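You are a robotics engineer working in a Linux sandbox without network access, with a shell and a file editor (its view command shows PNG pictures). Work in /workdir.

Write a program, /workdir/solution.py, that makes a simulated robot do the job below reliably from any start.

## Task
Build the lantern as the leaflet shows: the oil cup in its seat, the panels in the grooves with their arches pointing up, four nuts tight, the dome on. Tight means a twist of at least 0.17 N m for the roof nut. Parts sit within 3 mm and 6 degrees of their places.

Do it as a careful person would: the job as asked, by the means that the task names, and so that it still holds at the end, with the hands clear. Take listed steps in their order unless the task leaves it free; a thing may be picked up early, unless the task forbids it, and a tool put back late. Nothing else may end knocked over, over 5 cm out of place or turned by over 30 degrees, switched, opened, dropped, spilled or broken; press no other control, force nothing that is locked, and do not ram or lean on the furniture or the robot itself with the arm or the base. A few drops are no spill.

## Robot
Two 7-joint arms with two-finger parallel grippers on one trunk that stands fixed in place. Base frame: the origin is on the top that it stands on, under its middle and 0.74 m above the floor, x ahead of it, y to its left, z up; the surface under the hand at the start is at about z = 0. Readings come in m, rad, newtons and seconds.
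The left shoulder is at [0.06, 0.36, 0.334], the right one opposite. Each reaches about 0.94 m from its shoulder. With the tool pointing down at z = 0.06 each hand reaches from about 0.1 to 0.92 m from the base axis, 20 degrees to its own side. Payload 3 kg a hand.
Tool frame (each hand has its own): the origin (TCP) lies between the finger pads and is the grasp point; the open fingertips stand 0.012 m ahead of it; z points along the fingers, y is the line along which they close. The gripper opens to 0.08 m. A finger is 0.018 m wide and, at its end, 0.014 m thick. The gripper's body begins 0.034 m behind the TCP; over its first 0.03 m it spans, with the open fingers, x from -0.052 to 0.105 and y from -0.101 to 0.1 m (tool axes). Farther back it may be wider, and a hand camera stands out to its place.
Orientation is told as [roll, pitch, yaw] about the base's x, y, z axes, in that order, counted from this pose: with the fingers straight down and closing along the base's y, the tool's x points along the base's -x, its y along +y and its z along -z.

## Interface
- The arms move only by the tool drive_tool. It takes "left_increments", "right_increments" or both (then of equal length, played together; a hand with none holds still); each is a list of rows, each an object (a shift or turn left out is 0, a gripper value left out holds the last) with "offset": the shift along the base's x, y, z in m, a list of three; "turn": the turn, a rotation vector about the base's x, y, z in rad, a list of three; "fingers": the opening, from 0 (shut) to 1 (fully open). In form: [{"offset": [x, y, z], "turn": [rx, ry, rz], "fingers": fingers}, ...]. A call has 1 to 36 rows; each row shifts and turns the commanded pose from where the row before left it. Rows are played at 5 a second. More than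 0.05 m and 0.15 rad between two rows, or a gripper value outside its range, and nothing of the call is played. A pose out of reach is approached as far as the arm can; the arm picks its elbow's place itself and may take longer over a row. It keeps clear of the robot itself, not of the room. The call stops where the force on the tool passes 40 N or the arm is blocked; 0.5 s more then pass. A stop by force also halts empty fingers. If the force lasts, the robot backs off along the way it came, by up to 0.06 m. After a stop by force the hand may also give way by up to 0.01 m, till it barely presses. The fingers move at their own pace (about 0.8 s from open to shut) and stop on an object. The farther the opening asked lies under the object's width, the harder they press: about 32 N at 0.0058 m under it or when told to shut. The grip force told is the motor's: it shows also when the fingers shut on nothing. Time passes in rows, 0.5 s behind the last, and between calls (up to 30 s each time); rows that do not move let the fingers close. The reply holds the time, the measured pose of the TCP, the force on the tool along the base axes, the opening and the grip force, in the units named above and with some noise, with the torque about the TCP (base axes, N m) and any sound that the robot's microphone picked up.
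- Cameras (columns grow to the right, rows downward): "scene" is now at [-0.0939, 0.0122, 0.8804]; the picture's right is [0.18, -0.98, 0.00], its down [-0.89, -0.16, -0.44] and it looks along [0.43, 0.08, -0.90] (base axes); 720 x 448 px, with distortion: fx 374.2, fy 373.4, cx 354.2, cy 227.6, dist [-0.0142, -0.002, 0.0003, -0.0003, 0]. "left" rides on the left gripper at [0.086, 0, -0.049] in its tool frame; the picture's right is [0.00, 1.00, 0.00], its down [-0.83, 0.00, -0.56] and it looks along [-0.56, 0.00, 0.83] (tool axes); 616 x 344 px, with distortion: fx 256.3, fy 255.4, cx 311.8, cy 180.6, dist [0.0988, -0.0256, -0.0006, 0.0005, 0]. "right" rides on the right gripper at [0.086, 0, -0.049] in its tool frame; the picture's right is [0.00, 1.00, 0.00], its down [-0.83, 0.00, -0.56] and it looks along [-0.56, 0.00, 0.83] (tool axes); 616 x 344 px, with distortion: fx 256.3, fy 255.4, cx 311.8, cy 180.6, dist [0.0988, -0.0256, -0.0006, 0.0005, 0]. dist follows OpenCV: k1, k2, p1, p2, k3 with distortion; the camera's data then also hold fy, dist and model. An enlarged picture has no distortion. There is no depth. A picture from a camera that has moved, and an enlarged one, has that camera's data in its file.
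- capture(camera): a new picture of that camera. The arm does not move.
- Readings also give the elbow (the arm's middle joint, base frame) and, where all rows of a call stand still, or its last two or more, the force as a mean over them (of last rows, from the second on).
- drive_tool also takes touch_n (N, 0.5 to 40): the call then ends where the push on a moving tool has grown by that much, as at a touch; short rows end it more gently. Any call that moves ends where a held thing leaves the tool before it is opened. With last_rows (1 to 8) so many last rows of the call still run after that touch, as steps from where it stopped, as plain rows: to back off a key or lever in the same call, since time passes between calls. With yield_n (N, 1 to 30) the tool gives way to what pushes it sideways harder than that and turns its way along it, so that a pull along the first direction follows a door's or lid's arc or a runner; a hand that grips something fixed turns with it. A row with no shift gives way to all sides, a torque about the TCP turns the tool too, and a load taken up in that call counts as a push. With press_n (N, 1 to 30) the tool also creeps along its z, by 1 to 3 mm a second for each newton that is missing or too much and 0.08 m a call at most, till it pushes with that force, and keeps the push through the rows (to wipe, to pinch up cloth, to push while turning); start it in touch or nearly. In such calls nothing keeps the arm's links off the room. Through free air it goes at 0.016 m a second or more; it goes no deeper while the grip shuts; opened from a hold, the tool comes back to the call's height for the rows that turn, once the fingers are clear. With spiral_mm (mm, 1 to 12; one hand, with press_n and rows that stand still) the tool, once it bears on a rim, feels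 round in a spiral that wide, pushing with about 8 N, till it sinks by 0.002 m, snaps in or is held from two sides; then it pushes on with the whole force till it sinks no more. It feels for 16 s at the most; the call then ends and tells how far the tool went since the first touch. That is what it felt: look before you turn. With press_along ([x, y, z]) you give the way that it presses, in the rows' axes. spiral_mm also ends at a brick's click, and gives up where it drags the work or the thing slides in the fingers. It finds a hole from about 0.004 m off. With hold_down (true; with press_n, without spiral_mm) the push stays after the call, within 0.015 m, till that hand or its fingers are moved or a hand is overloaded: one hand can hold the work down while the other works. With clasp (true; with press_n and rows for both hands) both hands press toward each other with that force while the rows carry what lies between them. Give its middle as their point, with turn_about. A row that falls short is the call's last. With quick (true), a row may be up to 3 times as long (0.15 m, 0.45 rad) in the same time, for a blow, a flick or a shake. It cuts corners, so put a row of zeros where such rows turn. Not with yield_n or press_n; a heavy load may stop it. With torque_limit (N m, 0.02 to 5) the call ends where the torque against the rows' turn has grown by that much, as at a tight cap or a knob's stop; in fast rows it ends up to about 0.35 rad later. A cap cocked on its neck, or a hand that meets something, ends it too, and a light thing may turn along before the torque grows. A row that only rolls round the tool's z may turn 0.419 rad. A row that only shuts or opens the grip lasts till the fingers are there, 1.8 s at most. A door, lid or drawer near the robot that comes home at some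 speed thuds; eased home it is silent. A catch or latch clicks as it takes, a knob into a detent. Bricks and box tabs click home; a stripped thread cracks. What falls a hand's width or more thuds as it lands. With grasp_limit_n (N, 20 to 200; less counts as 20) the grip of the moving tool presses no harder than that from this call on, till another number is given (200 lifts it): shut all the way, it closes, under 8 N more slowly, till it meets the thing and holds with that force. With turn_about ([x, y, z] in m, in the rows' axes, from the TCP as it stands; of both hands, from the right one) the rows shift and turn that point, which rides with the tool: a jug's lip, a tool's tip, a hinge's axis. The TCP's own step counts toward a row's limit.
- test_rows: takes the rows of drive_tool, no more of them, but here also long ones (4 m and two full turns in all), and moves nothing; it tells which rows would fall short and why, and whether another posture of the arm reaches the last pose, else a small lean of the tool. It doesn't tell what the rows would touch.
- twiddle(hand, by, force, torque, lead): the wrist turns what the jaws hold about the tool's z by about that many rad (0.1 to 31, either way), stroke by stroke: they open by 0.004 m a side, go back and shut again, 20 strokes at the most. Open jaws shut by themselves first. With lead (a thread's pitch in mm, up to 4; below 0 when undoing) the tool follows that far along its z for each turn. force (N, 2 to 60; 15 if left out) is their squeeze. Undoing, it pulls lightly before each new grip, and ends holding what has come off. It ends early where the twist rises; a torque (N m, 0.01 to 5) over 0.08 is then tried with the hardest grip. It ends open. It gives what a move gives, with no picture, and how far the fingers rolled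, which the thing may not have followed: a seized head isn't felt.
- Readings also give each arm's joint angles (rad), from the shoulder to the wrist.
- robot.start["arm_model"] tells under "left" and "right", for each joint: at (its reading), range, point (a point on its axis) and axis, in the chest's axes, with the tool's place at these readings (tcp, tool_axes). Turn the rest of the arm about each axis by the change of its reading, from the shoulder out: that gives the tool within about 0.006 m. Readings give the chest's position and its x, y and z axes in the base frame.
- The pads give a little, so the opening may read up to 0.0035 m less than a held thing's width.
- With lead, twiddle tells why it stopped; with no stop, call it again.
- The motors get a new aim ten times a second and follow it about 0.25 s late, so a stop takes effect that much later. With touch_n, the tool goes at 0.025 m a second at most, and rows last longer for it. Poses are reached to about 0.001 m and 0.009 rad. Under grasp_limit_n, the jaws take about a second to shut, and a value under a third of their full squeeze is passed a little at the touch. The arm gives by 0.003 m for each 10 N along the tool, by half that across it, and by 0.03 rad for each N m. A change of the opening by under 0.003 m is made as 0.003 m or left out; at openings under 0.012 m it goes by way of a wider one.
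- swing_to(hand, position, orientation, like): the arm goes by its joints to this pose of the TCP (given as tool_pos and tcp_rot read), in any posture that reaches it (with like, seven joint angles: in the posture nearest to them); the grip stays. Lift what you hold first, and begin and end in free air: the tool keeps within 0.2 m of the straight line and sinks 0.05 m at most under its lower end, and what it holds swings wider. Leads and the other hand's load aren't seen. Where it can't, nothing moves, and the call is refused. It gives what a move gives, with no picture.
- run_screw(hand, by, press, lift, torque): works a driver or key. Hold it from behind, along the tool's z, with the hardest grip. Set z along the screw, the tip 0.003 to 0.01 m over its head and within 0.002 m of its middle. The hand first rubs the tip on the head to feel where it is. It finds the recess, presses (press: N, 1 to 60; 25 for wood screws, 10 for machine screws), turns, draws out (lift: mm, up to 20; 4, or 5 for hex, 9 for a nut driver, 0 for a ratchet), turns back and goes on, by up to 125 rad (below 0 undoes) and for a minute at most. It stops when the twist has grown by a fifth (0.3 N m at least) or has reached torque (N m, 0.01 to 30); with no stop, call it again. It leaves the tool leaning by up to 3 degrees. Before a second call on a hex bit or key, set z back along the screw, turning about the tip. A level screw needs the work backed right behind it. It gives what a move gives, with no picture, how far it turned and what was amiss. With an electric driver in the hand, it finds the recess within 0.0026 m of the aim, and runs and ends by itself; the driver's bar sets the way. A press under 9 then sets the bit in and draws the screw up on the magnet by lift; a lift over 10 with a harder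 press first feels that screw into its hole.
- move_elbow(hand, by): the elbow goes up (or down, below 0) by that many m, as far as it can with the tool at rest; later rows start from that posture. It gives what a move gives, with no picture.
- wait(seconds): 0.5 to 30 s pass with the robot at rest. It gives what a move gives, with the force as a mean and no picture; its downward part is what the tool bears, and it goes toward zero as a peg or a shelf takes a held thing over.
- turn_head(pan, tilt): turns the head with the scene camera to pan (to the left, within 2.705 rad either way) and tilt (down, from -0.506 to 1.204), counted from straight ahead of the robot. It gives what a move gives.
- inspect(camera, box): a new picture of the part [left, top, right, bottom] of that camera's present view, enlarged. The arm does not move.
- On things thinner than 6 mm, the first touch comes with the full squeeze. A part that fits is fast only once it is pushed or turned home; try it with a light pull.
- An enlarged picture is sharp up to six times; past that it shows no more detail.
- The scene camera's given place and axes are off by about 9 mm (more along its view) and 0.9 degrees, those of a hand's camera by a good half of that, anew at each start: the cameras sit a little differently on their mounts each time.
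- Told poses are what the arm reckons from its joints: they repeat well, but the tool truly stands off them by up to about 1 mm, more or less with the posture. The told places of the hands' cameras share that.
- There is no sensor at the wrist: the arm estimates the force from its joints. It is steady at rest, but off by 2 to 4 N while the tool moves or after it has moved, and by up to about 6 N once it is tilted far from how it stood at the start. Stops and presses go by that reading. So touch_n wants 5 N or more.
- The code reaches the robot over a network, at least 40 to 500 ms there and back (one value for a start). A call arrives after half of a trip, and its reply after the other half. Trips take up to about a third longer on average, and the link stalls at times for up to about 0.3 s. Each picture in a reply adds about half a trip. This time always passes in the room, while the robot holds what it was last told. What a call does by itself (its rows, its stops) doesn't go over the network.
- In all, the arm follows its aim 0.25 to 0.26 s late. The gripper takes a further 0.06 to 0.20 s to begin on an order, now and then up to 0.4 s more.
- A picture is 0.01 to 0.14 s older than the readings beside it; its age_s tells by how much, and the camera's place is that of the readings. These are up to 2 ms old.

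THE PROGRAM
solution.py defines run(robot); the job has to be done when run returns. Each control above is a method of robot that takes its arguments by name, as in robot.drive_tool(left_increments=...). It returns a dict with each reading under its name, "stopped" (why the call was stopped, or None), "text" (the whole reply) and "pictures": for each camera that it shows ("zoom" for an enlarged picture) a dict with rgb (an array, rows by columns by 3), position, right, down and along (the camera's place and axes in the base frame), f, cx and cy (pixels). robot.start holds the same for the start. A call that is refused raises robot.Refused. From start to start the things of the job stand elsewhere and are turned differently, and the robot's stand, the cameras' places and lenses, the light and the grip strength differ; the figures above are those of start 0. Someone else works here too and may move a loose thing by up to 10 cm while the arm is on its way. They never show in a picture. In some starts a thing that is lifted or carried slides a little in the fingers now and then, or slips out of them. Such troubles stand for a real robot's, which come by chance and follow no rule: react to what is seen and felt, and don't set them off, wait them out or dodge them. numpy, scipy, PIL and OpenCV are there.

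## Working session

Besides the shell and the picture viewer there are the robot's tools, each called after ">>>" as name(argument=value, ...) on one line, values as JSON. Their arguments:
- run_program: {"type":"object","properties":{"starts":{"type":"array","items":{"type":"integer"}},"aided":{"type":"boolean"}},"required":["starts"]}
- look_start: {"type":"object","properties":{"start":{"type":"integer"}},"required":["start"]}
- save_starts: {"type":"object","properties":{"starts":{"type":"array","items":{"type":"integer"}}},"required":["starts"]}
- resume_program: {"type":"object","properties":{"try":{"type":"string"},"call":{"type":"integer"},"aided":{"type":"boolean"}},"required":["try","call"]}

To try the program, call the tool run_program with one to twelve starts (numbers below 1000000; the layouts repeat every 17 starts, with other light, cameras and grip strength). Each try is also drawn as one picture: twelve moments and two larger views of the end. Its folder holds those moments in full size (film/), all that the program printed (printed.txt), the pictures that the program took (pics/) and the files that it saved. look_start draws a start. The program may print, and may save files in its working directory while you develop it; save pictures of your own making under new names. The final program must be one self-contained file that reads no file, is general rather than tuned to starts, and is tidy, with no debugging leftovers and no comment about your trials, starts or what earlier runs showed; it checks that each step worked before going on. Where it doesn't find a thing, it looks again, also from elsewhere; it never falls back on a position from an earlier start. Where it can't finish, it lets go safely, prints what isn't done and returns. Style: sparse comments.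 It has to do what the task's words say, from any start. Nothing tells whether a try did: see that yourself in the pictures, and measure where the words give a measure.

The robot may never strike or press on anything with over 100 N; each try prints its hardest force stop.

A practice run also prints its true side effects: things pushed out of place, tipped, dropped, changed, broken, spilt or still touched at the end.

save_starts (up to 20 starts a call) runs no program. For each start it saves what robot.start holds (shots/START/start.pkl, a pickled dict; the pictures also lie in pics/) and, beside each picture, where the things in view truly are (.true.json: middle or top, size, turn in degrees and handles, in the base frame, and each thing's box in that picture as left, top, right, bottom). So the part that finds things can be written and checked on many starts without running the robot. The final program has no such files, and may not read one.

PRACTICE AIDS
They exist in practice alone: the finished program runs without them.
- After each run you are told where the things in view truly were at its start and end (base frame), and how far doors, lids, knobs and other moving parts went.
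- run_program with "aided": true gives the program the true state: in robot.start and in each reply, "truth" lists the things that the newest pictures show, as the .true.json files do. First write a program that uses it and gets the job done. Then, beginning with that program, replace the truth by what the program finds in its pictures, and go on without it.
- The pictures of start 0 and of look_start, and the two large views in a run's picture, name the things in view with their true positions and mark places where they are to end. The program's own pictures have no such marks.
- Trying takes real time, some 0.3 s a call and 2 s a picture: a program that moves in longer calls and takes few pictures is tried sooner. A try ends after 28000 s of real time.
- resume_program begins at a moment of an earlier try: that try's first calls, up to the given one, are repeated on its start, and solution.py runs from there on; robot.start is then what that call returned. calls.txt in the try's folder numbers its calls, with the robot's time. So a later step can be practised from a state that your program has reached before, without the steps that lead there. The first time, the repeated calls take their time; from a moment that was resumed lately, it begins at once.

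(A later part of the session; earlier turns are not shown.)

```bash
cd /workdir && cat src/e_cell.py src/f_job.py
```

```text
# ---------------------------------------------------------------- the room

ROLLS = -np.pi / 2, 0, -np.pi, np.pi / 2, -2.4, -0.8


class Cell:
    """The robot, the room round it and the parts on the table."""

    def __init__(self, robot):
        self.robot, self.readings = robot, dict(robot.start)
        self.arms = [Arm(name, self) for name in ('left', 'right')]
        self.columns = [(shift(*arm.chain.points[1, :2]), (0.096, 0.096, 0.096, 0, 0.22)) for arm in self.arms]
        self.fixtures, self.leaflet = [], []
        self.grid = np.stack(np.meshgrid(np.arange(0, 1.1, 0.005), np.arange(-1.2, 1.2, 0.005), 0), -1)[:, :, 0]
        self.bare = np.zeros(self.grid.shape[:2], bool)
        self.things, self.missing = [], []

    def call(self, name, **arguments):
        try:
            reply = getattr(self.robot, name)(**arguments)
        except self.robot.Refused as refusal:
            raise Trouble(f'{name} was refused: {refusal}')
        self.readings.update(reply)
        return reply

    def other(self, arm):
        return self.arms[arm is self.arms[0]]

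    def standing(self):
        """All parts whose place is known and that are not in a hand."""
        return [member for thing in self.things if thing.holder is None and thing not in self.missing
                for member in thing.family()]

    def known(self):
        return self.standing() + [thing for arm in self.arms for thing in arm.load]

    def boxes(self, spare=()):
        return self.fixtures + [box for thing in self.standing() if thing not in spare for box in thing.boxes()]

    def survey(self, things):
        """Raises both arms, calibrates their cameras, maps the room and finds the things."""
        self.things, self.missing = list(things), list(things)
        lift = [{'offset': [-0.01, 0, 0.04]}] * 3
        self.call('drive_tool', left_increments=lift, right_increments=lift)
        for arm in self.arms:
            arm.swing(REST)
        for arm in self.arms:
            arm.calibrate()
        for roll in (0, -np.pi / 2):
            for arm in self.arms:
                arm.park(roll)
                view = arm.look()
                pixels = view.project(self.grid)
                seen = view.shows(pixels) & (norm(self.grid - view.pose[:3, 3], axis=2) < 1.25)
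                columns, rows = pixels[seen].round().astype(int).T
                if not roll:
                    x, y, _ = self.grid[seen].T
                    arm.wood = view.wood = np.median(view.tints()[rows, columns][(x < 0.45) & (abs(y) < 0.45)], 0)
                self.bare[seen] |= grow(grow(np.logical_or(*view.masks()), -2), 2)[rows, columns]
                self.scan(arm, view)
        self.map_room()
        if self.missing:
            self.find()

    def map_room(self):
        """Puts walls at the table's far and left edges, and the leaflet where the table is covered."""
        _, labels, stats, _ = cv2.connectedComponentsWithStats(grow(self.bare, -4).astype(np.uint8))
        table = grow(labels == 1 + np.argmax(stats[1:, 4]), 4)
        xs, ys = self.grid[0, :, 0], self.grid[:, 0, 1]
        self.far, (self.right, self.left) = xs[table.sum(0) > 40].max(), ys[table.sum(1) > 40][[0, -1]]
        self.fixtures = [(shift(self.far + 0.995), (1, 3, 0, -1, 3)), (shift(y=self.left + 1), (3, 1, 0, -1, 3)),
                         (shift(-0.01), (0.06, 0.05, 0.05, 0, 0.9)), (SAME, (0.07, 0.07, 0.07, 0, 0.03))]
        x, y = self.grid[..., 0], self.grid[..., 1]
        covered = ~table & (x > 0.3) & (x < self.far - 0.02) & (y > self.right + 0.02) & (y < self.left - 0.03)
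        count, labels, stats, _ = cv2.connectedComponentsWithStats(grow(covered, -5).astype(np.uint8))
        if count > 1:
            covered &= grow(labels == 1 + np.argmax(stats[1:, 4]), 10)
            rows = np.flatnonzero(covered.sum(1) > 3)
            front = np.c_[xs[covered[rows].argmax(1)], ys[rows]]
            near = front[front[:, 1] > front[-1, 1] - 0.3].astype(np.float32)
            dx, dy, x0, y0 = cv2.fitLine(near, cv2.DIST_L1, 0, 1e-3, 1e-3).ravel()
            corner = shift(x0 + (front[-1, 1] - y0) * dx / dy, front[-1, 1]) @ spin(z=-np.arctan(dx / dy))
            self.leaflet = [Thing('leaflet', corner)]
            self.fixtures += [(corner @ shift(0.097, -0.22), (0.102 - 0.024 * k, 0.228, 0, 0, 0.068 * (k + 1)))
                              for k in range(4)]

    def scan(self, arm, view):
        """Looks closely at each blob of the view that no known part explains."""
        for bounds, middle, area in list(view.blobs(self.known())):
            spot = view.ground(middle, 0.015)
            if not self.missing or not view.shows(bounds, 1).all() or spot[0] < 0 or norm(spot - view.pose[:3, 3]) > 1.1:
                continue
            corners = np.stack(np.meshgrid(*bounds.T), -1).reshape(-1, 2)
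            close = arm.look(view.ground(corners, 0.015), 0.025)
            aim = close.project(spot)
            for _ in range(3):
                blobs = [blob for blob in close.blobs(self.known()) if close.shows(blob[0], 1).all()]
                found = blobs and self.missing and close.identify(
                    min(blobs, key=lambda blob: norm(blob[1] - aim))[1], self.missing, self.known())
                if not found:
                    break
                thing, pose = found
                thing.move(pose)
                self.missing.remove(thing)

    def overviews(self, rolls):
        for roll in rolls:
            for arm in self.arms:
                self.other(arm).park()
                arm.park(roll)
                yield arm, arm.look()

    def find(self):
        """Looks from above, all round, for the things that are missing."""
        for arm, view in self.overviews(ROLLS):
            self.scan(arm, view)
            if not self.missing:
                return

    def clues(self, thing):
        """Places to look for a part at: unexplained blobs, where it was last, where it may be hidden."""
        last = cloud([thing]).mean(0)
        for rolls in (ROLLS[:2], ROLLS[2:]):
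            spots = [view.ground(middle, 0.01) for _, view in self.overviews(rolls)
                     for _, middle, _ in view.blobs(self.known() + self.leaflet)]
            spots = [spot for spot in spots if 0 < spot[0] < self.far and self.right < spot[1] < self.left]
            yield from sorted(spots, key=lambda spot: norm(spot - last))[:3]
            yield last
        yield from (other.pose[:3, 3] for other in self.things if other.load or other.kind in RACKED)

    def look_round(self, spot):
        """Three views of a place from different sides."""
        top = height(np.r_[spot[:2], 0] + np.insert(0.04 * circle(8), 2, 0, 1), self.boxes()).max().clip(0, 0.15)
        spot = np.r_[spot[:2], 0.02 + top / 2]
        poses = np.array([shift(*spot) @ yaw @ spin(y=tilt) @ FINGERS_DOWN @ shift(0.56 * far - 0.086, 0, 0.049 - 0.83 * far)
                          for far, tilt in ((0.3, 0), (0.37, 0), (0.33, -0.4)) for yaw in turns(12)])
        sides, tours = unit(poses[:, :2, 0]), []
        for arm in self.arms:
            costs, postures = arm.rate(poses[:, None], 0.08)
            costs, tour = np.minimum(costs + 0.3 * (np.arange(36) // 12), 20), []
            for _ in range(3):
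                tour.append((costs.min(), postures[costs.argmin()]))
                costs = costs + 4 * np.maximum(sides @ sides[costs.argmin()], 0) ** 2
            tours.append((sum(cost for cost, _ in tour), arm, [posture for cost, posture in tour if cost < 20]))
        _, arm, postures = min(tours, key=lambda tour: tour[0])
        self.other(arm).park()
        views = []
        for posture in sorted(postures, key=lambda posture: posture[6]):
            arm.travel(posture)
            views.append(arm.look(spot + np.outer([-1, 1], [0, 0, top / 2]), 0.09))
        return views


# ---------------------------------------------------------------- handling

STEEPEST = 58 * DEG
MIDDLE = np.array([0.38, 0])
FROM_ABOVE = 0, -12, 12, -24, 24, -36, 36, 46, 55
FROM_BESIDE = [sign * lean for lean in (44, 62, 78, 93, 108, 124, 138) for sign in (1, -1)]
EDGEWAYS = [spin(z=90 * DEG), spin(z=-90 * DEG)]
Plan = namedtuple('Plan', 'cost seat arm pinch grasp posture', defaults=[np.inf, 0] + [None] * 4)


class Pinch:
    """A way to take a part, in mm and degrees.

    The pads close at a height over its foot, with the tool leaning from its axis and drawn back; the hand
    lifts it by hover, and has to let go when it is still short of its seat.
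    """

    def __init__(self, height, width, opening, hover, leans, spins=turns(24), back=0, short=0, thin=False):
        self.width, self.opening, self.hover, self.back, self.short = MM * np.array([width, opening, hover, back, short])
        self.clearance, self.bite = (0.3 * MM, -0.5 * MM) if thin else (2.5 * MM, 4 * MM)
        self.poses = np.array([yaw @ shift(z=height * MM) @ spin(y=lean * DEG) @ FINGERS_DOWN @ shift(z=-self.back)
                               for lean in leans for yaw in spins])
        self.tips = MM * np.array([(x, side * y, 12) for x in (-9, 9) for side in (-1, 1)
                                   for y in (width / 2, opening / 2 + 12)])

    def grasps(self, pose, boxes):
        """Tool poses in the part's frame, raised till the fingertips clear what is under them, and their costs."""
        tools = pose @ self.poses
        tips = placed(tools, self.tips)
        lift = np.maximum(height(tips, boxes) + self.clearance - tips[..., 2], 0).max(1)
        depth = np.abs(tools[:, 2, :3]) @ [0.009, 0, 0.012 - self.back]
        tools[:, 2, 3] += lift
        fair = (tilt_of(tools) < STEEPEST) & (lift < depth - self.bite)
        return inv(pose) @ tools[fair], (1.2 * tilt_of(tools) + 5 * np.abs(tools[:, 2, 1]))[fair]

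    def descents(self, goals, sweep=0.):
        """Key poses of the way down to each goal, from the goal up."""
        twists = [goals @ spin(z=angle) for angle in (-sweep, sweep) if sweep]
        return np.stack(twists + [shift(z=self.hover * part) @ goals for part in (0, 0.25, 0.6, 1)], 1)


# The pinches that a part can be mounted with, and further ones to move it with.
MOUNTING = {'cup': [Pinch(25, 39.5, 60, 80, FROM_ABOVE), Pinch(19, 38, 56, 80, FROM_BESIDE)],
            'post': [Pinch(91, 14, 28, 135, FROM_ABOVE, turns(4)), Pinch(91, 14, 28, 90, (44, -44, 54, -54), turns(4))],
            'panel': [Pinch(83, 2, 20, 135, (0, -12, 12), turns(2)),
                      Pinch(83, 2, 20, 110, (-24, 24, -36, 36, 48), turns(2), short=25),
                      Pinch(72, 74, 80, 90, (44, -44, 54, -54), EDGEWAYS, short=51, thin=True)],
            'roof': [Pinch(19.5, 54, 74, 80, (0, -12, 12, -24, 24, 36))],
            'nut': [Pinch(16.5, 25, 40, 70, [0])],
            'dome': [Pinch(66, 15, 36, 70, FROM_ABOVE), Pinch(23, 57, 76, 80, FROM_BESIDE)]}
MOVING = {**MOUNTING,
          'post': [Pinch(at, 14, 26, 70, FROM_BESIDE[2:-2], turns(4)) for at in (57, 25, 91)],
          'panel': [Pinch(at, 74, 80, 70, (48, -48, 62, -62, 118, -118, 132, -132), EDGEWAYS, thin=True)
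                    for at in (45, 18, 74)],
          'nut': [Pinch(16.5, 25, 40, 70, FROM_ABOVE), Pinch(14.5, 25, 38, 70, FROM_BESIDE, back=6)]}
ANYHOW = Pinch(0, 0, 48, 60, FROM_ABOVE)
RING = Pinch(25.5, 31, 44, 70, (0, -12, 12), [SAME, spin(z=np.pi)])


def lying(thing, rest):
    """Turns the model of a part about its axis till it lies as a rest pose does."""
    pose, up = thing.pose, rest[2, :3]
    spins = [spin(z=heading(pose[2]) - heading(up))] if thing.kind in ROUND else SPINS[thing.kind]
    return max((pose @ turn for turn in spins), key=lambda pose: pose[2, :3] @ up)


def levelled(thing, rest):
    """The rest pose under a thing that is nearly in it."""
    spot = thing.pose @ inv(rest)
    return shift(*spot[:2, 3]) @ spin(z=heading(spot[:3, 0])) @ rest


class Handler:
    """Takes parts, carries them and puts them on the table."""

    def __init__(self, robot):
        self.cell, self.base = Cell(robot), Thing('base')
        self.reserved = []
        self.unsure = set()

    def hand_of(self, thing):
        return thing.holder if thing.holder in self.cell.arms else None

    def loose(self):
        return [thing for thing in self.cell.standing() if thing.holder is None and thing.kind in MOVING]

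    def placings(self, arm, thing, pinch, grasps, seats, sweep=0.):
        """Cost and hovering posture for each grasp at each seat."""
        goals = np.array([shift(z=pinch.short * seat[2, 2]) @ seat @ grasp for grasp in grasps for seat, _ in seats])
        _, first, index = np.unique(goals.reshape(-1, 16).round(4) + 0., axis=0, return_index=True, return_inverse=True)
        goals, index = goals[first], index.ravel()
        outward = goals[:, :2, 3] - self.base.pose[:2, 3]
        facing = np.sum(unit(goals[:, :2, 0]) * unit(outward), 1)
        fair = np.abs(facing) > 0.97 if sweep else tilt_of(goals) < STEEPEST
        costs, postures = np.full(len(goals), np.inf), np.zeros((len(goals), 7))
        costs[fair], postures[fair] = arm.rate(pinch.descents(goals[fair], sweep), pinch.opening, [thing])
        costs += 1.2 * tilt_of(goals) + 0.2 * (abs(norm(outward, axis=1) - 0.05) < 0.03) * (1 - facing)
        return (costs[index].reshape(len(grasps), -1) + [cost for _, cost in seats],
                postures[index].reshape(len(grasps), -1, 7))

    def choose(self, thing, pinches, seats, sweep=0., limit=np.inf):
        """The cheapest plan to take a thing to one of the seats."""
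        best, boxes = Plan(limit), self.cell.boxes([thing])
        for rank, pinch in enumerate(pinches):
            origin = shift(*cloud([thing]).mean(0)) if pinch is ANYHOW else thing.pose
            grasps, extra = pinch.grasps(origin, boxes)
            grasps, extra = inv(thing.pose) @ origin @ grasps, extra + 0.5 * rank
            fair = tilt_of(np.array([seat for seat, _ in seats])[:, None] @ grasps).min(0) < STEEPEST
            for arm in self.cell.arms:
                chosen = np.flatnonzero(fair & (extra < best.cost))
                costs, postures = arm.rate(pinch.descents(thing.pose @ grasps[chosen]), pinch.opening, [thing])
                costs += extra[chosen] + 0.2 * (np.abs(arm.joints - REST)[:6].max() < 0.1)
                cheap = [k for k in np.argsort(costs) if costs[k] < best.cost][:max(5, 300 // len(seats))]
                if cheap:
                    costs = costs[cheap, None] + self.placings(arm, thing, pinch, grasps[chosen[cheap]], seats, sweep)[0]
                    if costs.min() < best.cost:
                        k, seat = np.unravel_index(costs.argmin(), costs.shape)
                        best = Plan(costs.min(), seat, arm, pinch, grasps[chosen[cheap[k]]], postures[cheap[k]])
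        return best

    def free_spots(self, thing, count, ignored=()):
        """Roomy places on the table that both arms reach, each with a cost."""
        cell = self.cell
        spots = np.stack(np.meshgrid(np.arange(0.22, cell.far - 0.12, 0.02), np.arange(-0.44, 0.45, 0.02), 0), -1)
        spots = spots.reshape(-1, 3)
        boxes = cell.boxes([*thing.family(), *ignored]) + self.reserved
        boxes += [(self.base.pose, LANTERN)] * (thing is not self.base)
        points = apply(LYING[thing.kind] if thing.kind in MARKS else SAME, thing.shape.points)
        room = distance(spots, boxes) - max(norm(points[:, :2], axis=1).max(), 0.018)
        tall = distance(spots + [0, 0, 0.09], [box for box in boxes if box[1][4] > 0.06])
        feet = distance(spots, cell.columns)
        costs = (20 * np.maximum(0.06 - room, 0) + 8 * np.maximum(0.17 - tall, 0) + 8 * np.maximum(0.25 - feet, 0)
                 + norm(spots[:, :2] - MIDDLE, axis=1) + 0.5 * norm(spots[:, :2] - thing.pose[:2, 3], axis=1))
        costs[(room < 0.008) | (spots[:, 1] < cell.right + 0.1)] = np.inf
        chosen = []
        while len(chosen) < count and np.isfinite(costs.min()):
            chosen.append((shift(*spots[costs.argmin()]), costs.min()))
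            costs[norm(spots - chosen[-1][0][:3, 3], axis=1) < 0.07] = np.inf
        if not chosen:
            raise Trouble('there is no free place on the table')
        return chosen

    def table_seats(self, thing, attitude):
        return [(spot @ yaw @ attitude, cost) for spot, cost in self.free_spots(thing, 4) for yaw in turns(12)]

    def mislay(self, thing):
        thing.attach(None, thing.pose)
        self.cell.things += [thing] * (thing not in self.cell.things)
        self.cell.missing.append(thing)
        self.unsure.add(thing)

    def lose(self, thing, why):
        self.mislay(thing)
        raise Trouble(why)

    def rest(self, thing):
        """Levels the model of a part that stands or lies flat on the table."""
        rest = min(RESTS[thing.kind], key=lambda rest: abs(rest[2, 2] - thing.pose[2, 2]))
        if abs(rest[2, 2]) < 0.99:
            thing.move(lying(thing, rest))
        way, turn = gap(thing.pose, levelled(thing, rest))
        if norm(way) < 0.004 and norm(turn) < 0.12:
            thing.move(levelled(thing, rest))

    def locate(self, arm, view, thing, spread):
        """Measures a thing that stands on the table; if it has gone, it counts as missing."""
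        before = thing.pose
        spins = not (upright(thing) and thing.kind in ROUND)
        axes = shift(*cloud([thing]).mean(0))
        support = view.fit(thing, axes, [spread, spread, 0, 0, 0, spins * spread * 12], self.cell.known())
        shown = view.outline(thing.family()) & ~view.outline(view.fingers + arm.load)
        if support < 0.25 or not shown.any() or view.masks()[1][shown].mean() > (0.45 if thing.kind == 'panel' else 0.3):
            thing.move(before)
            self.lose(thing, f'the {thing.kind} is not where it was')

    def refine(self, view, thing):
        """Measures a part within the play that its holder leaves it."""
        play = {'post': [0.001, 0.001, 0, 0.015, 0.015, 0.1], 'panel': [0.002, 0.001, 0, 0.1, 0.005, 0.02],
                'roof': [0.002, 0.002, 0, 0, 0, 0.02]}.get(thing.kind, [0.002, 0.002, 0, 0, 0, 0])
        return view.fit(thing, thing.pose, play, self.cell.known(), whole=False)

    def find_grooves(self, view, post):
        """Turns a post by quarters till its grooves lie as the notches in its top; tells whether it had to."""
        contrasts = np.full(4, np.nan)
        for k, side in enumerate(turns(4)):
            levels = []
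            for across in ((-0.8, 0, 0.8), (-3.5, 3.5)):
                spots = apply(post.pose @ side, MM * np.array([(x, y, 103.2) for x in (4.2, 5.2, 6.2) for y in across]))
                pixels = view.project(spots[~view.hidden(spots, [post])])
                if len(pixels) > 2:
                    levels.append(np.median(map_coordinates(view.image.mean(2), pixels.T[::-1], order=1)))
            if len(levels) == 2:
                contrasts[k] = abs(levels[0] / levels[1] - 1)
        votes = np.nan_to_num(contrasts / np.nanmax([*contrasts, 0.2]) - 0.5)
        quarter = np.argmax(votes + np.roll(votes, -1) + [0.3, 0, 0, 0])
        post.move(post.pose @ turns(4)[quarter])
        return quarter > 0

    def holds(self, arm):
        return abs(arm.opening - arm.width) < min(0.003, 0.6 * arm.width)

    def check_hold(self, arm, thing):
        if not self.holds(arm):
            raise Trouble(f'the {thing.kind} has slipped in the fingers')

    def measure_held(self, arm, view, thing):
        """Measures how a part lies between the pads; a slide is believed only if it fits clearly better."""
        self.check_hold(arm, thing)
        before, tried = thing.pose, []
        for drop, play, doubt in ((0, 0, 0), (0.004, 0.004, 0.1), (0.012, 0.004, 0.13)):
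            if all(support < 0.9 - doubt for support, _ in tried):
                thing.move(shift(z=-drop) @ before)
                spread = ([0.0002, 0.0006, play, 0.008, 0.015 + 10 * play, 0.01] if thing.kind in MARKS else
                          [0.001 + play, 0.0006, play, 0.003, 0.003 + 40 * play, 0])
                tried.append((view.fit(thing, arm.pose, spread, self.cell.known()) - doubt, thing.pose))
        support, pose = max(tried, key=lambda entry: entry[0])
        thing.move(pose if support > 0.25 else before)
        if support <= 0.25:
            raise Trouble(f'the {thing.kind} cannot be made out in the fingers')

    def over(self, thing, goal):
        """The pose from which the open fingers come straight down round a thing."""
        way = unit([0, 0, 1] - goal[2, 1] * goal[:3, 1])
        return shift(*way * np.clip(cloud([thing])[:, 2].max() - goal[2, 3] + 0.022, 0.015, 0.06)) @ goal

    def approach(self, thing, plan):
        """Brings the open hand over a thing and measures it from close by."""
        arm, root, planned = plan.arm, thing.holder or thing, thing.pose
        self.cell.other(arm).park()
        arm.travel(plan.posture)
        self.locate(arm, arm.look(cloud(root.family()), 0.02), root, 0.014)
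        if norm(gap(planned, thing.pose)[0]) > 0.01:
            raise Trouble(f'the {thing.kind} stands off the place that was planned for')
        arm.go(self.over(thing, thing.pose @ plan.grasp), opening=plan.pinch.opening)
        view = arm.look(cloud([thing]))
        if root is thing:
            self.locate(arm, view, thing, 0.004)
            if thing.kind in MARKS and not upright(thing) and turn_right_way([view], thing, self.cell.known()):
                thing.move(lying(thing, LYING[thing.kind]))
                raise Trouble(f'the {thing.kind} lies the other way round than was planned for')
        elif self.refine(view, thing) < 0.35:
            self.lose(thing, f'the {thing.kind} is not in its place in the {root.kind}')
        elif thing.kind == 'post':
            self.unsure.discard(thing)
            if self.find_grooves(view, thing):
                raise Trouble('the post has its grooves on other sides than was planned for')

    def reach(self, thing, plan):
        arm, goal = plan.arm, thing.pose @ plan.grasp
        arm.go(shift(*0.7 * gap(goal, self.over(thing, goal))[0]) @ goal)
        deeper = 0.003 * (plan.pinch.bite < 0)
        if arm.go(shift(z=-deeper) @ goal, step=0.004, touch=7) and gap(goal, arm.pose)[0][2] > 0.002:
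            arm.barred.append(goal)
            raise Trouble(f'the hand met something on its way down to the {thing.kind}')

    def take(self, thing, plan):
        arm, pinch = plan.arm, plan.pinch
        self.reach(thing, plan)
        arm.grip(0)
        if arm.opening < 0.001 or pinch.width and abs(arm.opening - pinch.width) > 0.003:
            arm.grip(pinch.opening)
            arm.barred.append(arm.pose)
            raise Trouble(f'the fingers did not close well on the {thing.kind}')
        askew = gap(inv(plan.grasp), inv(arm.pose) @ thing.pose)[0]
        thing.attach(arm, shift(askew[0], 0, askew[2]) @ inv(plan.grasp))
        arm.pinch, arm.width, arm.patience = pinch, arm.opening, 3
        arm.drive([{'offset': [0, 0, 0.002]}] * 2)
        arm.rise(0.016, step=0.005)
        arm.rise(pinch.hover - 0.02, step=0.03)
        self.check_hold(arm, thing)

    def carry(self, arm, thing, seats, sweep=0.):
        """Brings the held thing over the best of the seats and tells which that is."""
        costs, postures = self.placings(arm, thing, arm.pinch, [inv(thing.place)], seats, sweep)
        if not np.isfinite(costs.min()):
            raise Trouble(f'the {thing.kind} cannot be brought to its place as it is held')
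        arm.travel(postures[0, costs.argmin()])
        return int(costs.argmin())

    def release(self, arm, thing, holder, place):
        arm.grip(arm.pinch.opening)
        thing.attach(holder, place)
        arm.rise(0.03, step=0.01)
        arm.rise(0.04)

    def set_down(self, arm, thing, seats, rest=None):
        """Puts the held thing on the table. Without a rest pose that it comes to, it has to be looked for."""
        seat = seats[self.carry(arm, thing, seats)][0]
        arm.go(shift(z=0.03) @ seat @ inv(thing.place))
        if rest is not None:
            self.measure_held(arm, arm.look(cloud([thing]), 0.015), thing)
        arm.go(shift(z=-0.004) @ seat @ inv(thing.place), step=0.002, touch=5)
        self.cell.things += [thing] * (thing not in self.cell.things)
        if rest is None:
            self.mislay(thing)
            self.release(arm, thing, None, thing.pose)
        else:
            self.release(arm, thing, None, levelled(thing, rest))
            self.locate(arm, arm.look(cloud([thing]), 0.02), thing, 0.008)

    def put_away(self, arm, thing):
        """Puts a held thing on the table as it is, or with the hand straightened."""
        straight = spin(*unit(np.cross(arm.pose[:3, 2], [0, 0, -1])) * tilt_of(arm.pose))
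        options = [(thing.pose, 0, 0), (straight @ thing.pose, 0.003, 1.5), (straight @ thing.pose, 0.015, 3)]
        self.set_down(arm, thing, [(seat, cost + extra) for pose, up, extra in options
                                   for seat, cost in self.table_seats(thing, shift(z=up) @ grounded(thing.kind, pose))])

    def shift_to(self, thing, pinches, seats, rest, limit):
        """Moves a thing to one of these places on the table; False if no arm can at less than this cost."""
        plan = self.choose(thing, pinches, seats, limit=limit)
        if plan.arm:
            self.approach(thing, plan)
            self.take(thing, plan)
            self.set_down(plan.arm, thing, seats, rest)
        return bool(plan.arm)

    def stand_up(self, thing, limit):
        """Sets a round part upright in a roomy place; a lying one with the hand tilted first one way, then the other."""
        leans = (0,) if upright(thing) or thing.kind != 'nut' else (8, 16)
        seats = [(seat, cost + lean / 15) for lean in leans
                 for seat, cost in self.table_seats(thing, shift(z=8.6 * MM * np.sin(lean * DEG)) @ spin(y=lean * DEG))]
        return self.shift_to(thing, MOVING[thing.kind], seats, SAME, limit)

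    def lay_down(self, thing, limit):
        """Lays a part in a roomy place, turned so that a tilted hand can take it there."""
        rest, pinch = LYING[thing.kind], (MOVING if thing.kind in ROUND else MOUNTING)[thing.kind][-1]
        grasps = pinch.grasps(rest, [])[0]
        grasps = grasps[(tilt_of(grasps) < STEEPEST) & (np.abs((rest @ grasps)[:, 2, 1]) < 0.01)]
        seats = self.table_seats(thing, rest)
        later = np.min([self.placings(arm, thing, pinch, grasps, seats)[0] for arm in self.cell.arms], (0, 1))
        seats = [(seat, cost) for (seat, _), cost in zip(seats, later) if np.isfinite(cost)]
        return bool(seats) and self.shift_to(thing, MOVING[thing.kind], seats, rest, limit)

    def make_room(self, thing):
        """Moves a loose part to a better place or attitude; False if no hand gets at it."""
        kind = thing.kind
        return not thing.holder and any(
            kind not in MARKS and self.stand_up(thing, limit)
            or kind in LYING and not upright(thing) and self.lay_down(thing, limit)
            or kind == 'nut' and self.shift_to(thing, [ANYHOW], self.table_seats(thing, grounded(kind, thing.pose)), None, limit)
            for limit in (5.3, np.inf))

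    def clear_round(self, thing):
        """Moves a loose neighbour away from a thing; False if there is none that a hand gets at."""
        near = [(distance(cloud([thing]), other.boxes()).min(), k, other)
                for k, other in enumerate(self.loose()) if other is not thing]
        return any(self.make_room(other) for apart, _, other in sorted(near)
                   if apart < 0.03 + 1.5 * cloud([other])[:, 2].max())
```

```bash
cd /workdir && cat src/g_job.py
```

```text
# ---------------------------------------------------------------- the job

STROKE = 0.835
EASY = 2.5
# How high over its seat a part first meets the lantern.
ENTRY = {'cup': 0.005, 'post': 0.011, 'panel': 0.092, 'roof': 0.012, 'nut': 0.009, 'dome': 0.007}


class Job(Handler):
    def __init__(self, robot):
        super().__init__(robot)
        self.racks = [Thing('post rack'), Thing('panel rack')]
        self.parts = [Thing('cup'), *self.racks[0].load, *self.racks[1].load, Thing('roof'),
                      *[Thing('nut') for _ in range(4)], Thing('dome')]
        self.slack = set()

    def mounted(self, kind):
        return [part for part in self.base.load if part.kind == kind]

    def settled(self, part):
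        if part.holder is not self.base or part.kind != 'post':
            return part.holder is self.base
        return part not in self.unsure and any(norm(part.place - place) < 0.5 for place in PLACES['post'])

    def vacancies(self, part):
        """The places on the base that are left for a part, as seats, and how far the hand turns there.

        A post that no hand brings in the right way round may go in otherwise and be turned afterwards.
        """
        spins = SPINS['post'] if part.kind == 'post' and part.holder is not self.base else [SAME]
        options = [(place @ turn, 1.5 * bool(k)) for k, turn in enumerate(spins)
                   for place in vacant(PLACES[part.kind], self.base, part)]
        return ([place for place, _ in options], [(self.base.pose @ place, cost) for place, cost in options],
                STROKE * (part.kind == 'nut'))

    # ------------------------------------------------------------ making ready

    def rehearse(self, site, rated, ignored=()):
        """Thinks the build through with the base at a site; tells the sum of the costs that rated gives the parts."""
        saved, missing = [(thing, thing.holder, thing.place) for thing in [self.base, *self.parts]], self.cell.missing
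        self.cell.missing = [*missing, *ignored]
        self.base.attach(None, site)
        total = 0.
        for part in self.parts:
            if part.holder is not self.base and np.isfinite(total):
                places, *goal = self.vacancies(part)
                plan = rated(part, *goal)
                total += plan.cost
                part.attach(self.base, places[plan.seat])
        for thing, holder, place in saved:
            thing.attach(holder, place)
        self.cell.missing = missing
        return total

    def effort(self, part, seats, sweep):
        """What a part costs at its best seat; a loose one could be moved first, so its own place doesn't count."""
        pinch = MOUNTING[part.kind][0]
        if part.holder in self.racks:
            return self.choose(part, MOUNTING[part.kind][:-1], seats, sweep)
        grasps = pinch.poses[::24 if part.kind in ROUND else 1]
        costs = np.min([self.placings(arm, part, pinch, grasps, seats, sweep)[0] for arm in self.cell.arms], (0, 1))
        return Plan(costs.min(), costs.argmin())

    def pull(self, way):
        """The cheapest plan to pull the base this way by its ring, and the loose parts that lie in its track."""
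        base, loose, best = self.base, self.loose(), Plan()
        track = placed(np.array([shift(*way * part) @ base.pose for part in np.linspace(0, 1, 15)]), filling(base))
        room = distance(track, self.cell.boxes([base, *loose]) + self.cell.columns).min(1)
        tools = shift(*base.pose[:3, 3]) @ spin(z=heading(way) + np.pi / 2) @ RING.poses
        paths = np.stack([shift(*way * part + [0, 0, up * RING.hover]) @ tools
                          for part, up in ((1, 1), (1, 0), (0.5, 0), (0, 0), (0, 1))], 1)
        for arm in self.cell.arms if room.min() > min(room[0] - 0.002, 0.02) else ():
            costs, postures = arm.rate(paths, RING.opening, [base, *loose])
            costs += 1.2 * tilt_of(tools)
            if costs.min() < best.cost:
                best = Plan(costs.min(), 0, arm, RING, inv(base.pose) @ tools[costs.argmin()], postures[costs.argmin()])
        return best, [part for part in loose if distance(track, part.boxes()).min() < 0.02
                      or best.arm and distance(placed(paths[:, 1:4], hand_balls(0.04)), part.boxes()).min() < 0.02]

    def site_base(self):
        """Pulls the base toward the middle of the table if there is no room to work where it stands."""
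        base, options = self.base, []
        if np.isfinite(self.rehearse(base.pose, self.effort, self.loose())):
            return
        inward = heading(MIDDLE - base.pose[:2, 3])
        for length, angle in product((0.07, 0.13, 0.2, 0.28), (-60, -30, 0, 30, 60)):
            way = length * spin(z=inward + angle * DEG)[:3, 0]
            plan, blockers = self.pull(way)
            if plan.arm and (length < 0.2 or len(options) < 3):
                cost = self.rehearse(shift(*way) @ base.pose, self.effort, self.loose())
                print('site', way, cost, plan.cost, len(blockers))
                if np.isfinite(cost):
                    options.append((cost + plan.cost + 3 * len(blockers) + 10 * length, way, plan, blockers))
        for _, way, plan, blockers in sorted(options, key=lambda option: option[0]):
            self.reserved = [(shift(*way * part) @ base.pose, LANTERN) for part in np.linspace(0, 1, 6)]
            if all(self.make_room(part) for part in blockers):
                self.drag(plan, way)
                break
        self.reserved = []

    def drag(self, plan, way):
        arm, base = plan.arm, self.base
        self.approach(base, plan)
        self.reach(base, plan)
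        arm.grip(RING.width)
        arm.go(shift(*way) @ arm.pose, step=0.008)
        arm.pinch = RING
        self.release(arm, base, None, shift(*way) @ base.pose)
        self.locate(arm, arm.look(cloud([base]), 0.02), base, 0.014)

    def prepare(self, part):
        """Stands a nut up, and moves a part that the lantern would hem in; False if no hand gets at it yet."""
        def rated(other, *goal):
            return self.choose(part, MOUNTING[part.kind], *goal) if other is part else Plan(0)

        return upright(part) and self.rehearse(self.base.pose, rated) < EASY or self.make_room(part) and upright(part)

    def make_ready(self):
        self.persist(self.site_base)
        waiting = [part for part in self.loose() if part.kind != 'cup']
        for _ in range(3):
            waiting = [part for part in waiting if not self.persist(self.prepare, part)]

    # ------------------------------------------------------------ mounting

    def guides(self, part, place):
        """The mounted parts that a part goes into or onto."""
        if part.kind in ('nut', 'dome'):
            return self.mounted('roof')
        posts = sorted(self.mounted('post'), key=lambda post: norm((post.place - place)[:2, 3]))
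        return posts[:{'panel': 2, 'roof': 4}.get(part.kind, 0)]

    def seat(self, part, place):
        """Where a part belongs, going by its guides."""
        pose, guides = self.base.pose @ place, self.guides(part, place)
        if part.kind == 'panel':
            a, b = (min(apply(post.pose, GROOVE_TOPS), key=lambda top: norm(top - pose[:3, 3])) for post in guides)
            return shift(*(a + b)[:2] / 2, pose[2, 3]) @ spin(z=heading((b - a) * np.sign((b - a) @ pose[:3, 0])))
        if part.kind == 'roof':
            pose[:2, 3] = np.mean([(post.pose @ shift(z=0.115))[:2, 3] for post in guides], 0)
        elif guides:
            roof = guides[0]
            pose = roof.pose @ inv(min(PLACES['roof'], key=lambda ideal: norm(ideal - roof.place))) @ place
        return pose

    def sight(self, arm, part, place):
        """Measures the held part and its seat in one picture."""
        seat, points = self.seat(part, place), cloud([part])
        points = points[points[:, 2] < points[:, 2].min() + 0.05]
        view = arm.look(np.vstack([points, seat[:3, 3] + [0, 0, ENTRY[part.kind]]]), 0.025)
        self.measure_held(arm, view, part)
        if not self.mounted('roof'):
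            view.fit(self.base, seat, [0.002, 0.002, 0, 0, 0, 0.005], self.cell.known())
        if part.kind != 'roof':
            for guide in self.guides(part, place):
                self.refine(view, guide)

    def insert(self, arm, part, place):
        """Lowers the held part into its seat, or starts a nut on its stud."""
        short = arm.pinch.short
        entry = ENTRY[part.kind] - short

        def aim(height):
            goal = self.seat(part, place) @ inv(part.place)
            return shift(*aside * MM * unit(goal[:2, 0]), short + height) @ goal

        def left():
            return gap(aim(0), arm.pose)[0][2]

        view = arm.look(cloud(self.base.family() + [part]))
        self.measure_held(arm, view, part)
        self.locate(arm, view, self.base, 0.012)
        for aside in (0, 0, -1.4, 1.4, -2.8, 2.8):
            arm.go(aim(entry + 0.012), step=0.03)
            self.sight(arm, part, place)
            for height in (0.008, 0.005, 0.002):
                arm.go(aim(entry + height))
            if entry > 0.03 and not arm.go(aim(entry - 0.008), step=0.002, touch=6):
                arm.go(aim(0.006), step=0.005, touch=8)
            if part.kind == 'nut':
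                arm.go(aim(0.004), step=0.002, touch=6)
                arm.drive([{'turn': [0, 0, -STROKE / 6]}] * 12, press_n=5, press_along=[0, 0, -1],
                          turn_about=gap(arm.pose, part.pose)[0].tolist())
                if left() > 0.0068:
                    arm.drive([{}] * 3, press_n=8, press_along=[0, 0, -1], spiral_mm=3)
            elif entry < 0.03 or left() < 0.01:
                arm.go(aim(0 if short else -0.004), step=0.002, touch=6)
            print(part.kind, 'left', (gap(aim(0), arm.pose)[0] / MM).round(1), arm.reading('contact_force'))
            self.check_hold(arm, part)
            centred = norm(gap(aim(0), arm.pose)[0][:2]) < 0.0035
            if centred and left() < (0.007 if part.kind == 'nut' else min(0.6 * entry, 0.005)):
                return
            arm.rise(entry + 0.012 - left(), step=0.01)
        raise Trouble(f'the {part.kind} does not go into its place')

    def screw(self, arm, nut, place):
        """Runs a started nut down in quick strokes, then tightens it."""
        end = shift(*nut.pose[:2, 3], place[2, 3] + 0.0195) @ spin(z=heading(-arm.pose[:3, 0])) @ FINGERS_DOWN
        forth = [{'fingers': 0}] + [{'turn': [0, 0, -STROKE / 2]}] * 4
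        back = [{'fingers': 0.39}] + [{'turn': [0, 0, STROKE / 2]}] * 4
        arm.grip(0.031)
        nut.attach(self.base, place)
        self.slack.add(nut)
        self.persist(arm.go, end)
        for _ in range(6):
            if arm.drive((back + forth) * 3) or arm.opening < 0.02:
                break
        if self.persist(self.tighten, arm, end):
            self.slack.remove(nut)

    def tighten(self, arm, end):
        """Twists a nut, stroke by stroke, till the wrist feels it tight."""
        for _ in range(30):
            arm.grip(0.031)
            arm.go(end @ spin(z=-2 * STROKE))
            stopped = self.cell.call('twiddle', hand=arm.name, by=2 * STROKE, lead=1, torque=0.26, force=40)['stopped']
            print('twiddle', stopped)
            if stopped and ('twist' in stopped or 'nothing' in stopped):
                return 'twist' in stopped
        return False

    def verify(self, arm, part):
        """Looks whether a part that was let go sits at its height in its place."""
        view = arm.look(cloud(self.base.family()))
        self.locate(arm, view, self.base, 0.005)
        seat = part.pose
        raised = view.fit(part, seat, [0.0003, 0.0003, 0.008, 0, 0, 0], self.cell.known())
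        proud = gap(seat, part.pose)[0][2]
        part.move(seat)
        support = self.refine(view, part)
        if support < 0.3 or proud > 0.003 and raised > support + 0.1:
            self.lose(part, f'the {part.kind} is not seen in its place')

    def mount(self, part):
        """One step toward having a part in its place."""
        places, seats, sweep = self.vacancies(part)
        if not self.hand_of(part):
            plan = self.choose(part, MOUNTING[part.kind], seats, sweep)
            if not plan.arm:
                if self.make_room(part) or self.clear_round(part):
                    return
                raise Trouble(f'no hand can bring the {part.kind} to its place')
            self.approach(part, plan)
            if self.settled(part):
                return
            self.take(part, plan)
        arm = part.holder
        place = places[self.carry(arm, part, seats, sweep)]
        self.insert(arm, part, place @ spin(z=sweep))
        if part.kind == 'nut':
            self.screw(arm, part, place)
        self.release(arm, part, self.base, inv(self.base.pose) @ self.seat(part, place))
        self.verify(arm, part)

    # ------------------------------------------------------------ putting things right

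    def berths(self, part):
        """Holders and places that a part may have come to sit in."""
        berths = [(rack, slot) for rack in self.racks if RACKED[rack.kind][0] == part.kind
                  for slot in vacant(RACKED[rack.kind][1], rack, part)]
        if all(other.holder is self.base for other in self.parts[:self.parts.index(part)]):
            places = {(*place[:2, 3].round(3),): place for place in self.vacancies(part)[0]}
            berths += [(self.base, place) for place in places.values()]
        return berths

    def review(self, views):
        """Corrects the places of the things that these views show, in case they were knocked."""
        for thing, view in product(self.cell.standing(), views):
            if thing.holder is None and view.shows(view.project(cloud(thing.family()))).mean() > 0.7:
                before, turn = thing.pose, 0.15 * (not upright(thing) or thing.kind not in ROUND)
                still = view.fit(thing, before, [0.001, 0.001, 0, 0, 0, 0], self.cell.known())
                axes = shift(*cloud([thing]).mean(0))
                if view.fit(thing, axes, [0.014, 0.014, 0, 0, 0, turn], self.cell.known()) < max(still + 0.1, 0.4):
                    thing.move(before)

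    def seek(self, part):
        """Finds a part that has fallen or has been moved."""
        cell, berths, best = self.cell, self.berths(part), (0.45, None, None)
        for spot in cell.clues(part):
            views = cell.look_round(spot)
            self.review(views)
            search = Search(views, part, cell.known() + cell.leaflet)
            seats = [holder.pose @ place for holder, place in berths]
            poses = [(seat, 0.001, 0.1) for seat in seats if norm(seat[:2, 3] - spot[:2]) < 0.1]
            for pose, play, bonus in poses + [(pose, 0.002, 0) for pose in search.candidates(spot, cell.boxes())]:
                merit = search.merit(pose, play) + bonus
                apart = [cloud([part]).mean(0) - cloud([other]).mean(0) for other in cell.known() if other.kind == part.kind]
                if merit > best[0] and all(norm(way) > 0.012 for way in apart):
                    best = merit, part.pose, views
            if best[0] > 0.65:
                break
        _, pose, views = best
        if views is None:
            raise Trouble(f'the {part.kind} is nowhere to be seen')
        part.move(pose)
        cell.missing.remove(part)
        if part.kind in MARKS:
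            turn_right_way(views, part, cell.known())
        for holder, place in berths:
            seat = holder.pose @ place
            pose = max((part.pose @ turn for turn in SPINS[part.kind]), key=lambda pose: pose[:3, 0] @ seat[:3, 0])
            if norm(gap(seat, pose)[0]) < 0.003 and norm(gap(seat, pose)[1]) < (0.2 if holder in self.racks else 0.14):
                cell.things.remove(part)
                return part.attach(holder, place)
        self.rest(part)

    def recover(self, keep=None):
        """Lifts the hands clear, puts down what they should not keep, and finds what is missing."""
        cell = self.cell
        for arm in cell.arms:
            for thing in list(arm.load):
                arm.grip(0)
                if arm.opening < 0.001:
                    self.mislay(thing)
            if arm.pose[2, 3] < 0.2:
                arm.rise(min(0.1, 0.22 - arm.pose[2, 3]), step=0.02)
            if not arm.load:
                arm.grip(0.08)
            arm.patience -= 1
            for thing in list(arm.load):
                if thing is not keep or arm.patience < 0 or not self.holds(arm):
                    self.put_away(arm, thing)
        if not set(cell.missing) <= set(self.parts):
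            cell.find()
        for thing in list(cell.missing):
            if thing not in self.parts:
                raise Trouble(f'the {thing.kind} is nowhere to be seen')
            self.seek(thing)

    def persist(self, action, *arguments, keep=None):
        """Tries an action till it meets no trouble, putting things right in between."""
        for attempt in range(8):
            try:
                if attempt or self.cell.missing:
                    self.recover(keep)
                return action(*arguments)
            except Trouble as trouble:
                print('trouble:', trouble)
        raise Trouble('too many troubles in one step')

    def advance(self, part):
        if not self.settled(part):
            self.mount(part)

    def build(self):
        for part in self.parts:
            for _ in range(6):
                self.persist(self.advance, part, keep=part)
            if not self.settled(part):
                raise Trouble(f'the {part.kind} could not be mounted')

    def leave(self):
        """Puts down what the hands hold and takes them away."""
        self.cell.missing = []
        for arm in self.cell.arms:
            try:
                for thing in list(arm.load):
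                    self.put_away(arm, thing)
                arm.park()
            except Trouble as trouble:
                print(f'the {arm.name} hand stays where it is:', trouble)


def run(robot):
    job = Job(robot)
    try:
        job.cell.survey([job.base, *job.racks, *[part for part in job.parts if not part.holder]])
        job.make_ready()
        job.build()
    except Trouble as trouble:
        print('not finished:', trouble)
    job.leave()
    for part in job.parts:
        if not job.settled(part) or part in job.slack:
            print(f'not done: a {part.kind} is', 'not tight' if job.settled(part) else 'not in its place')
```

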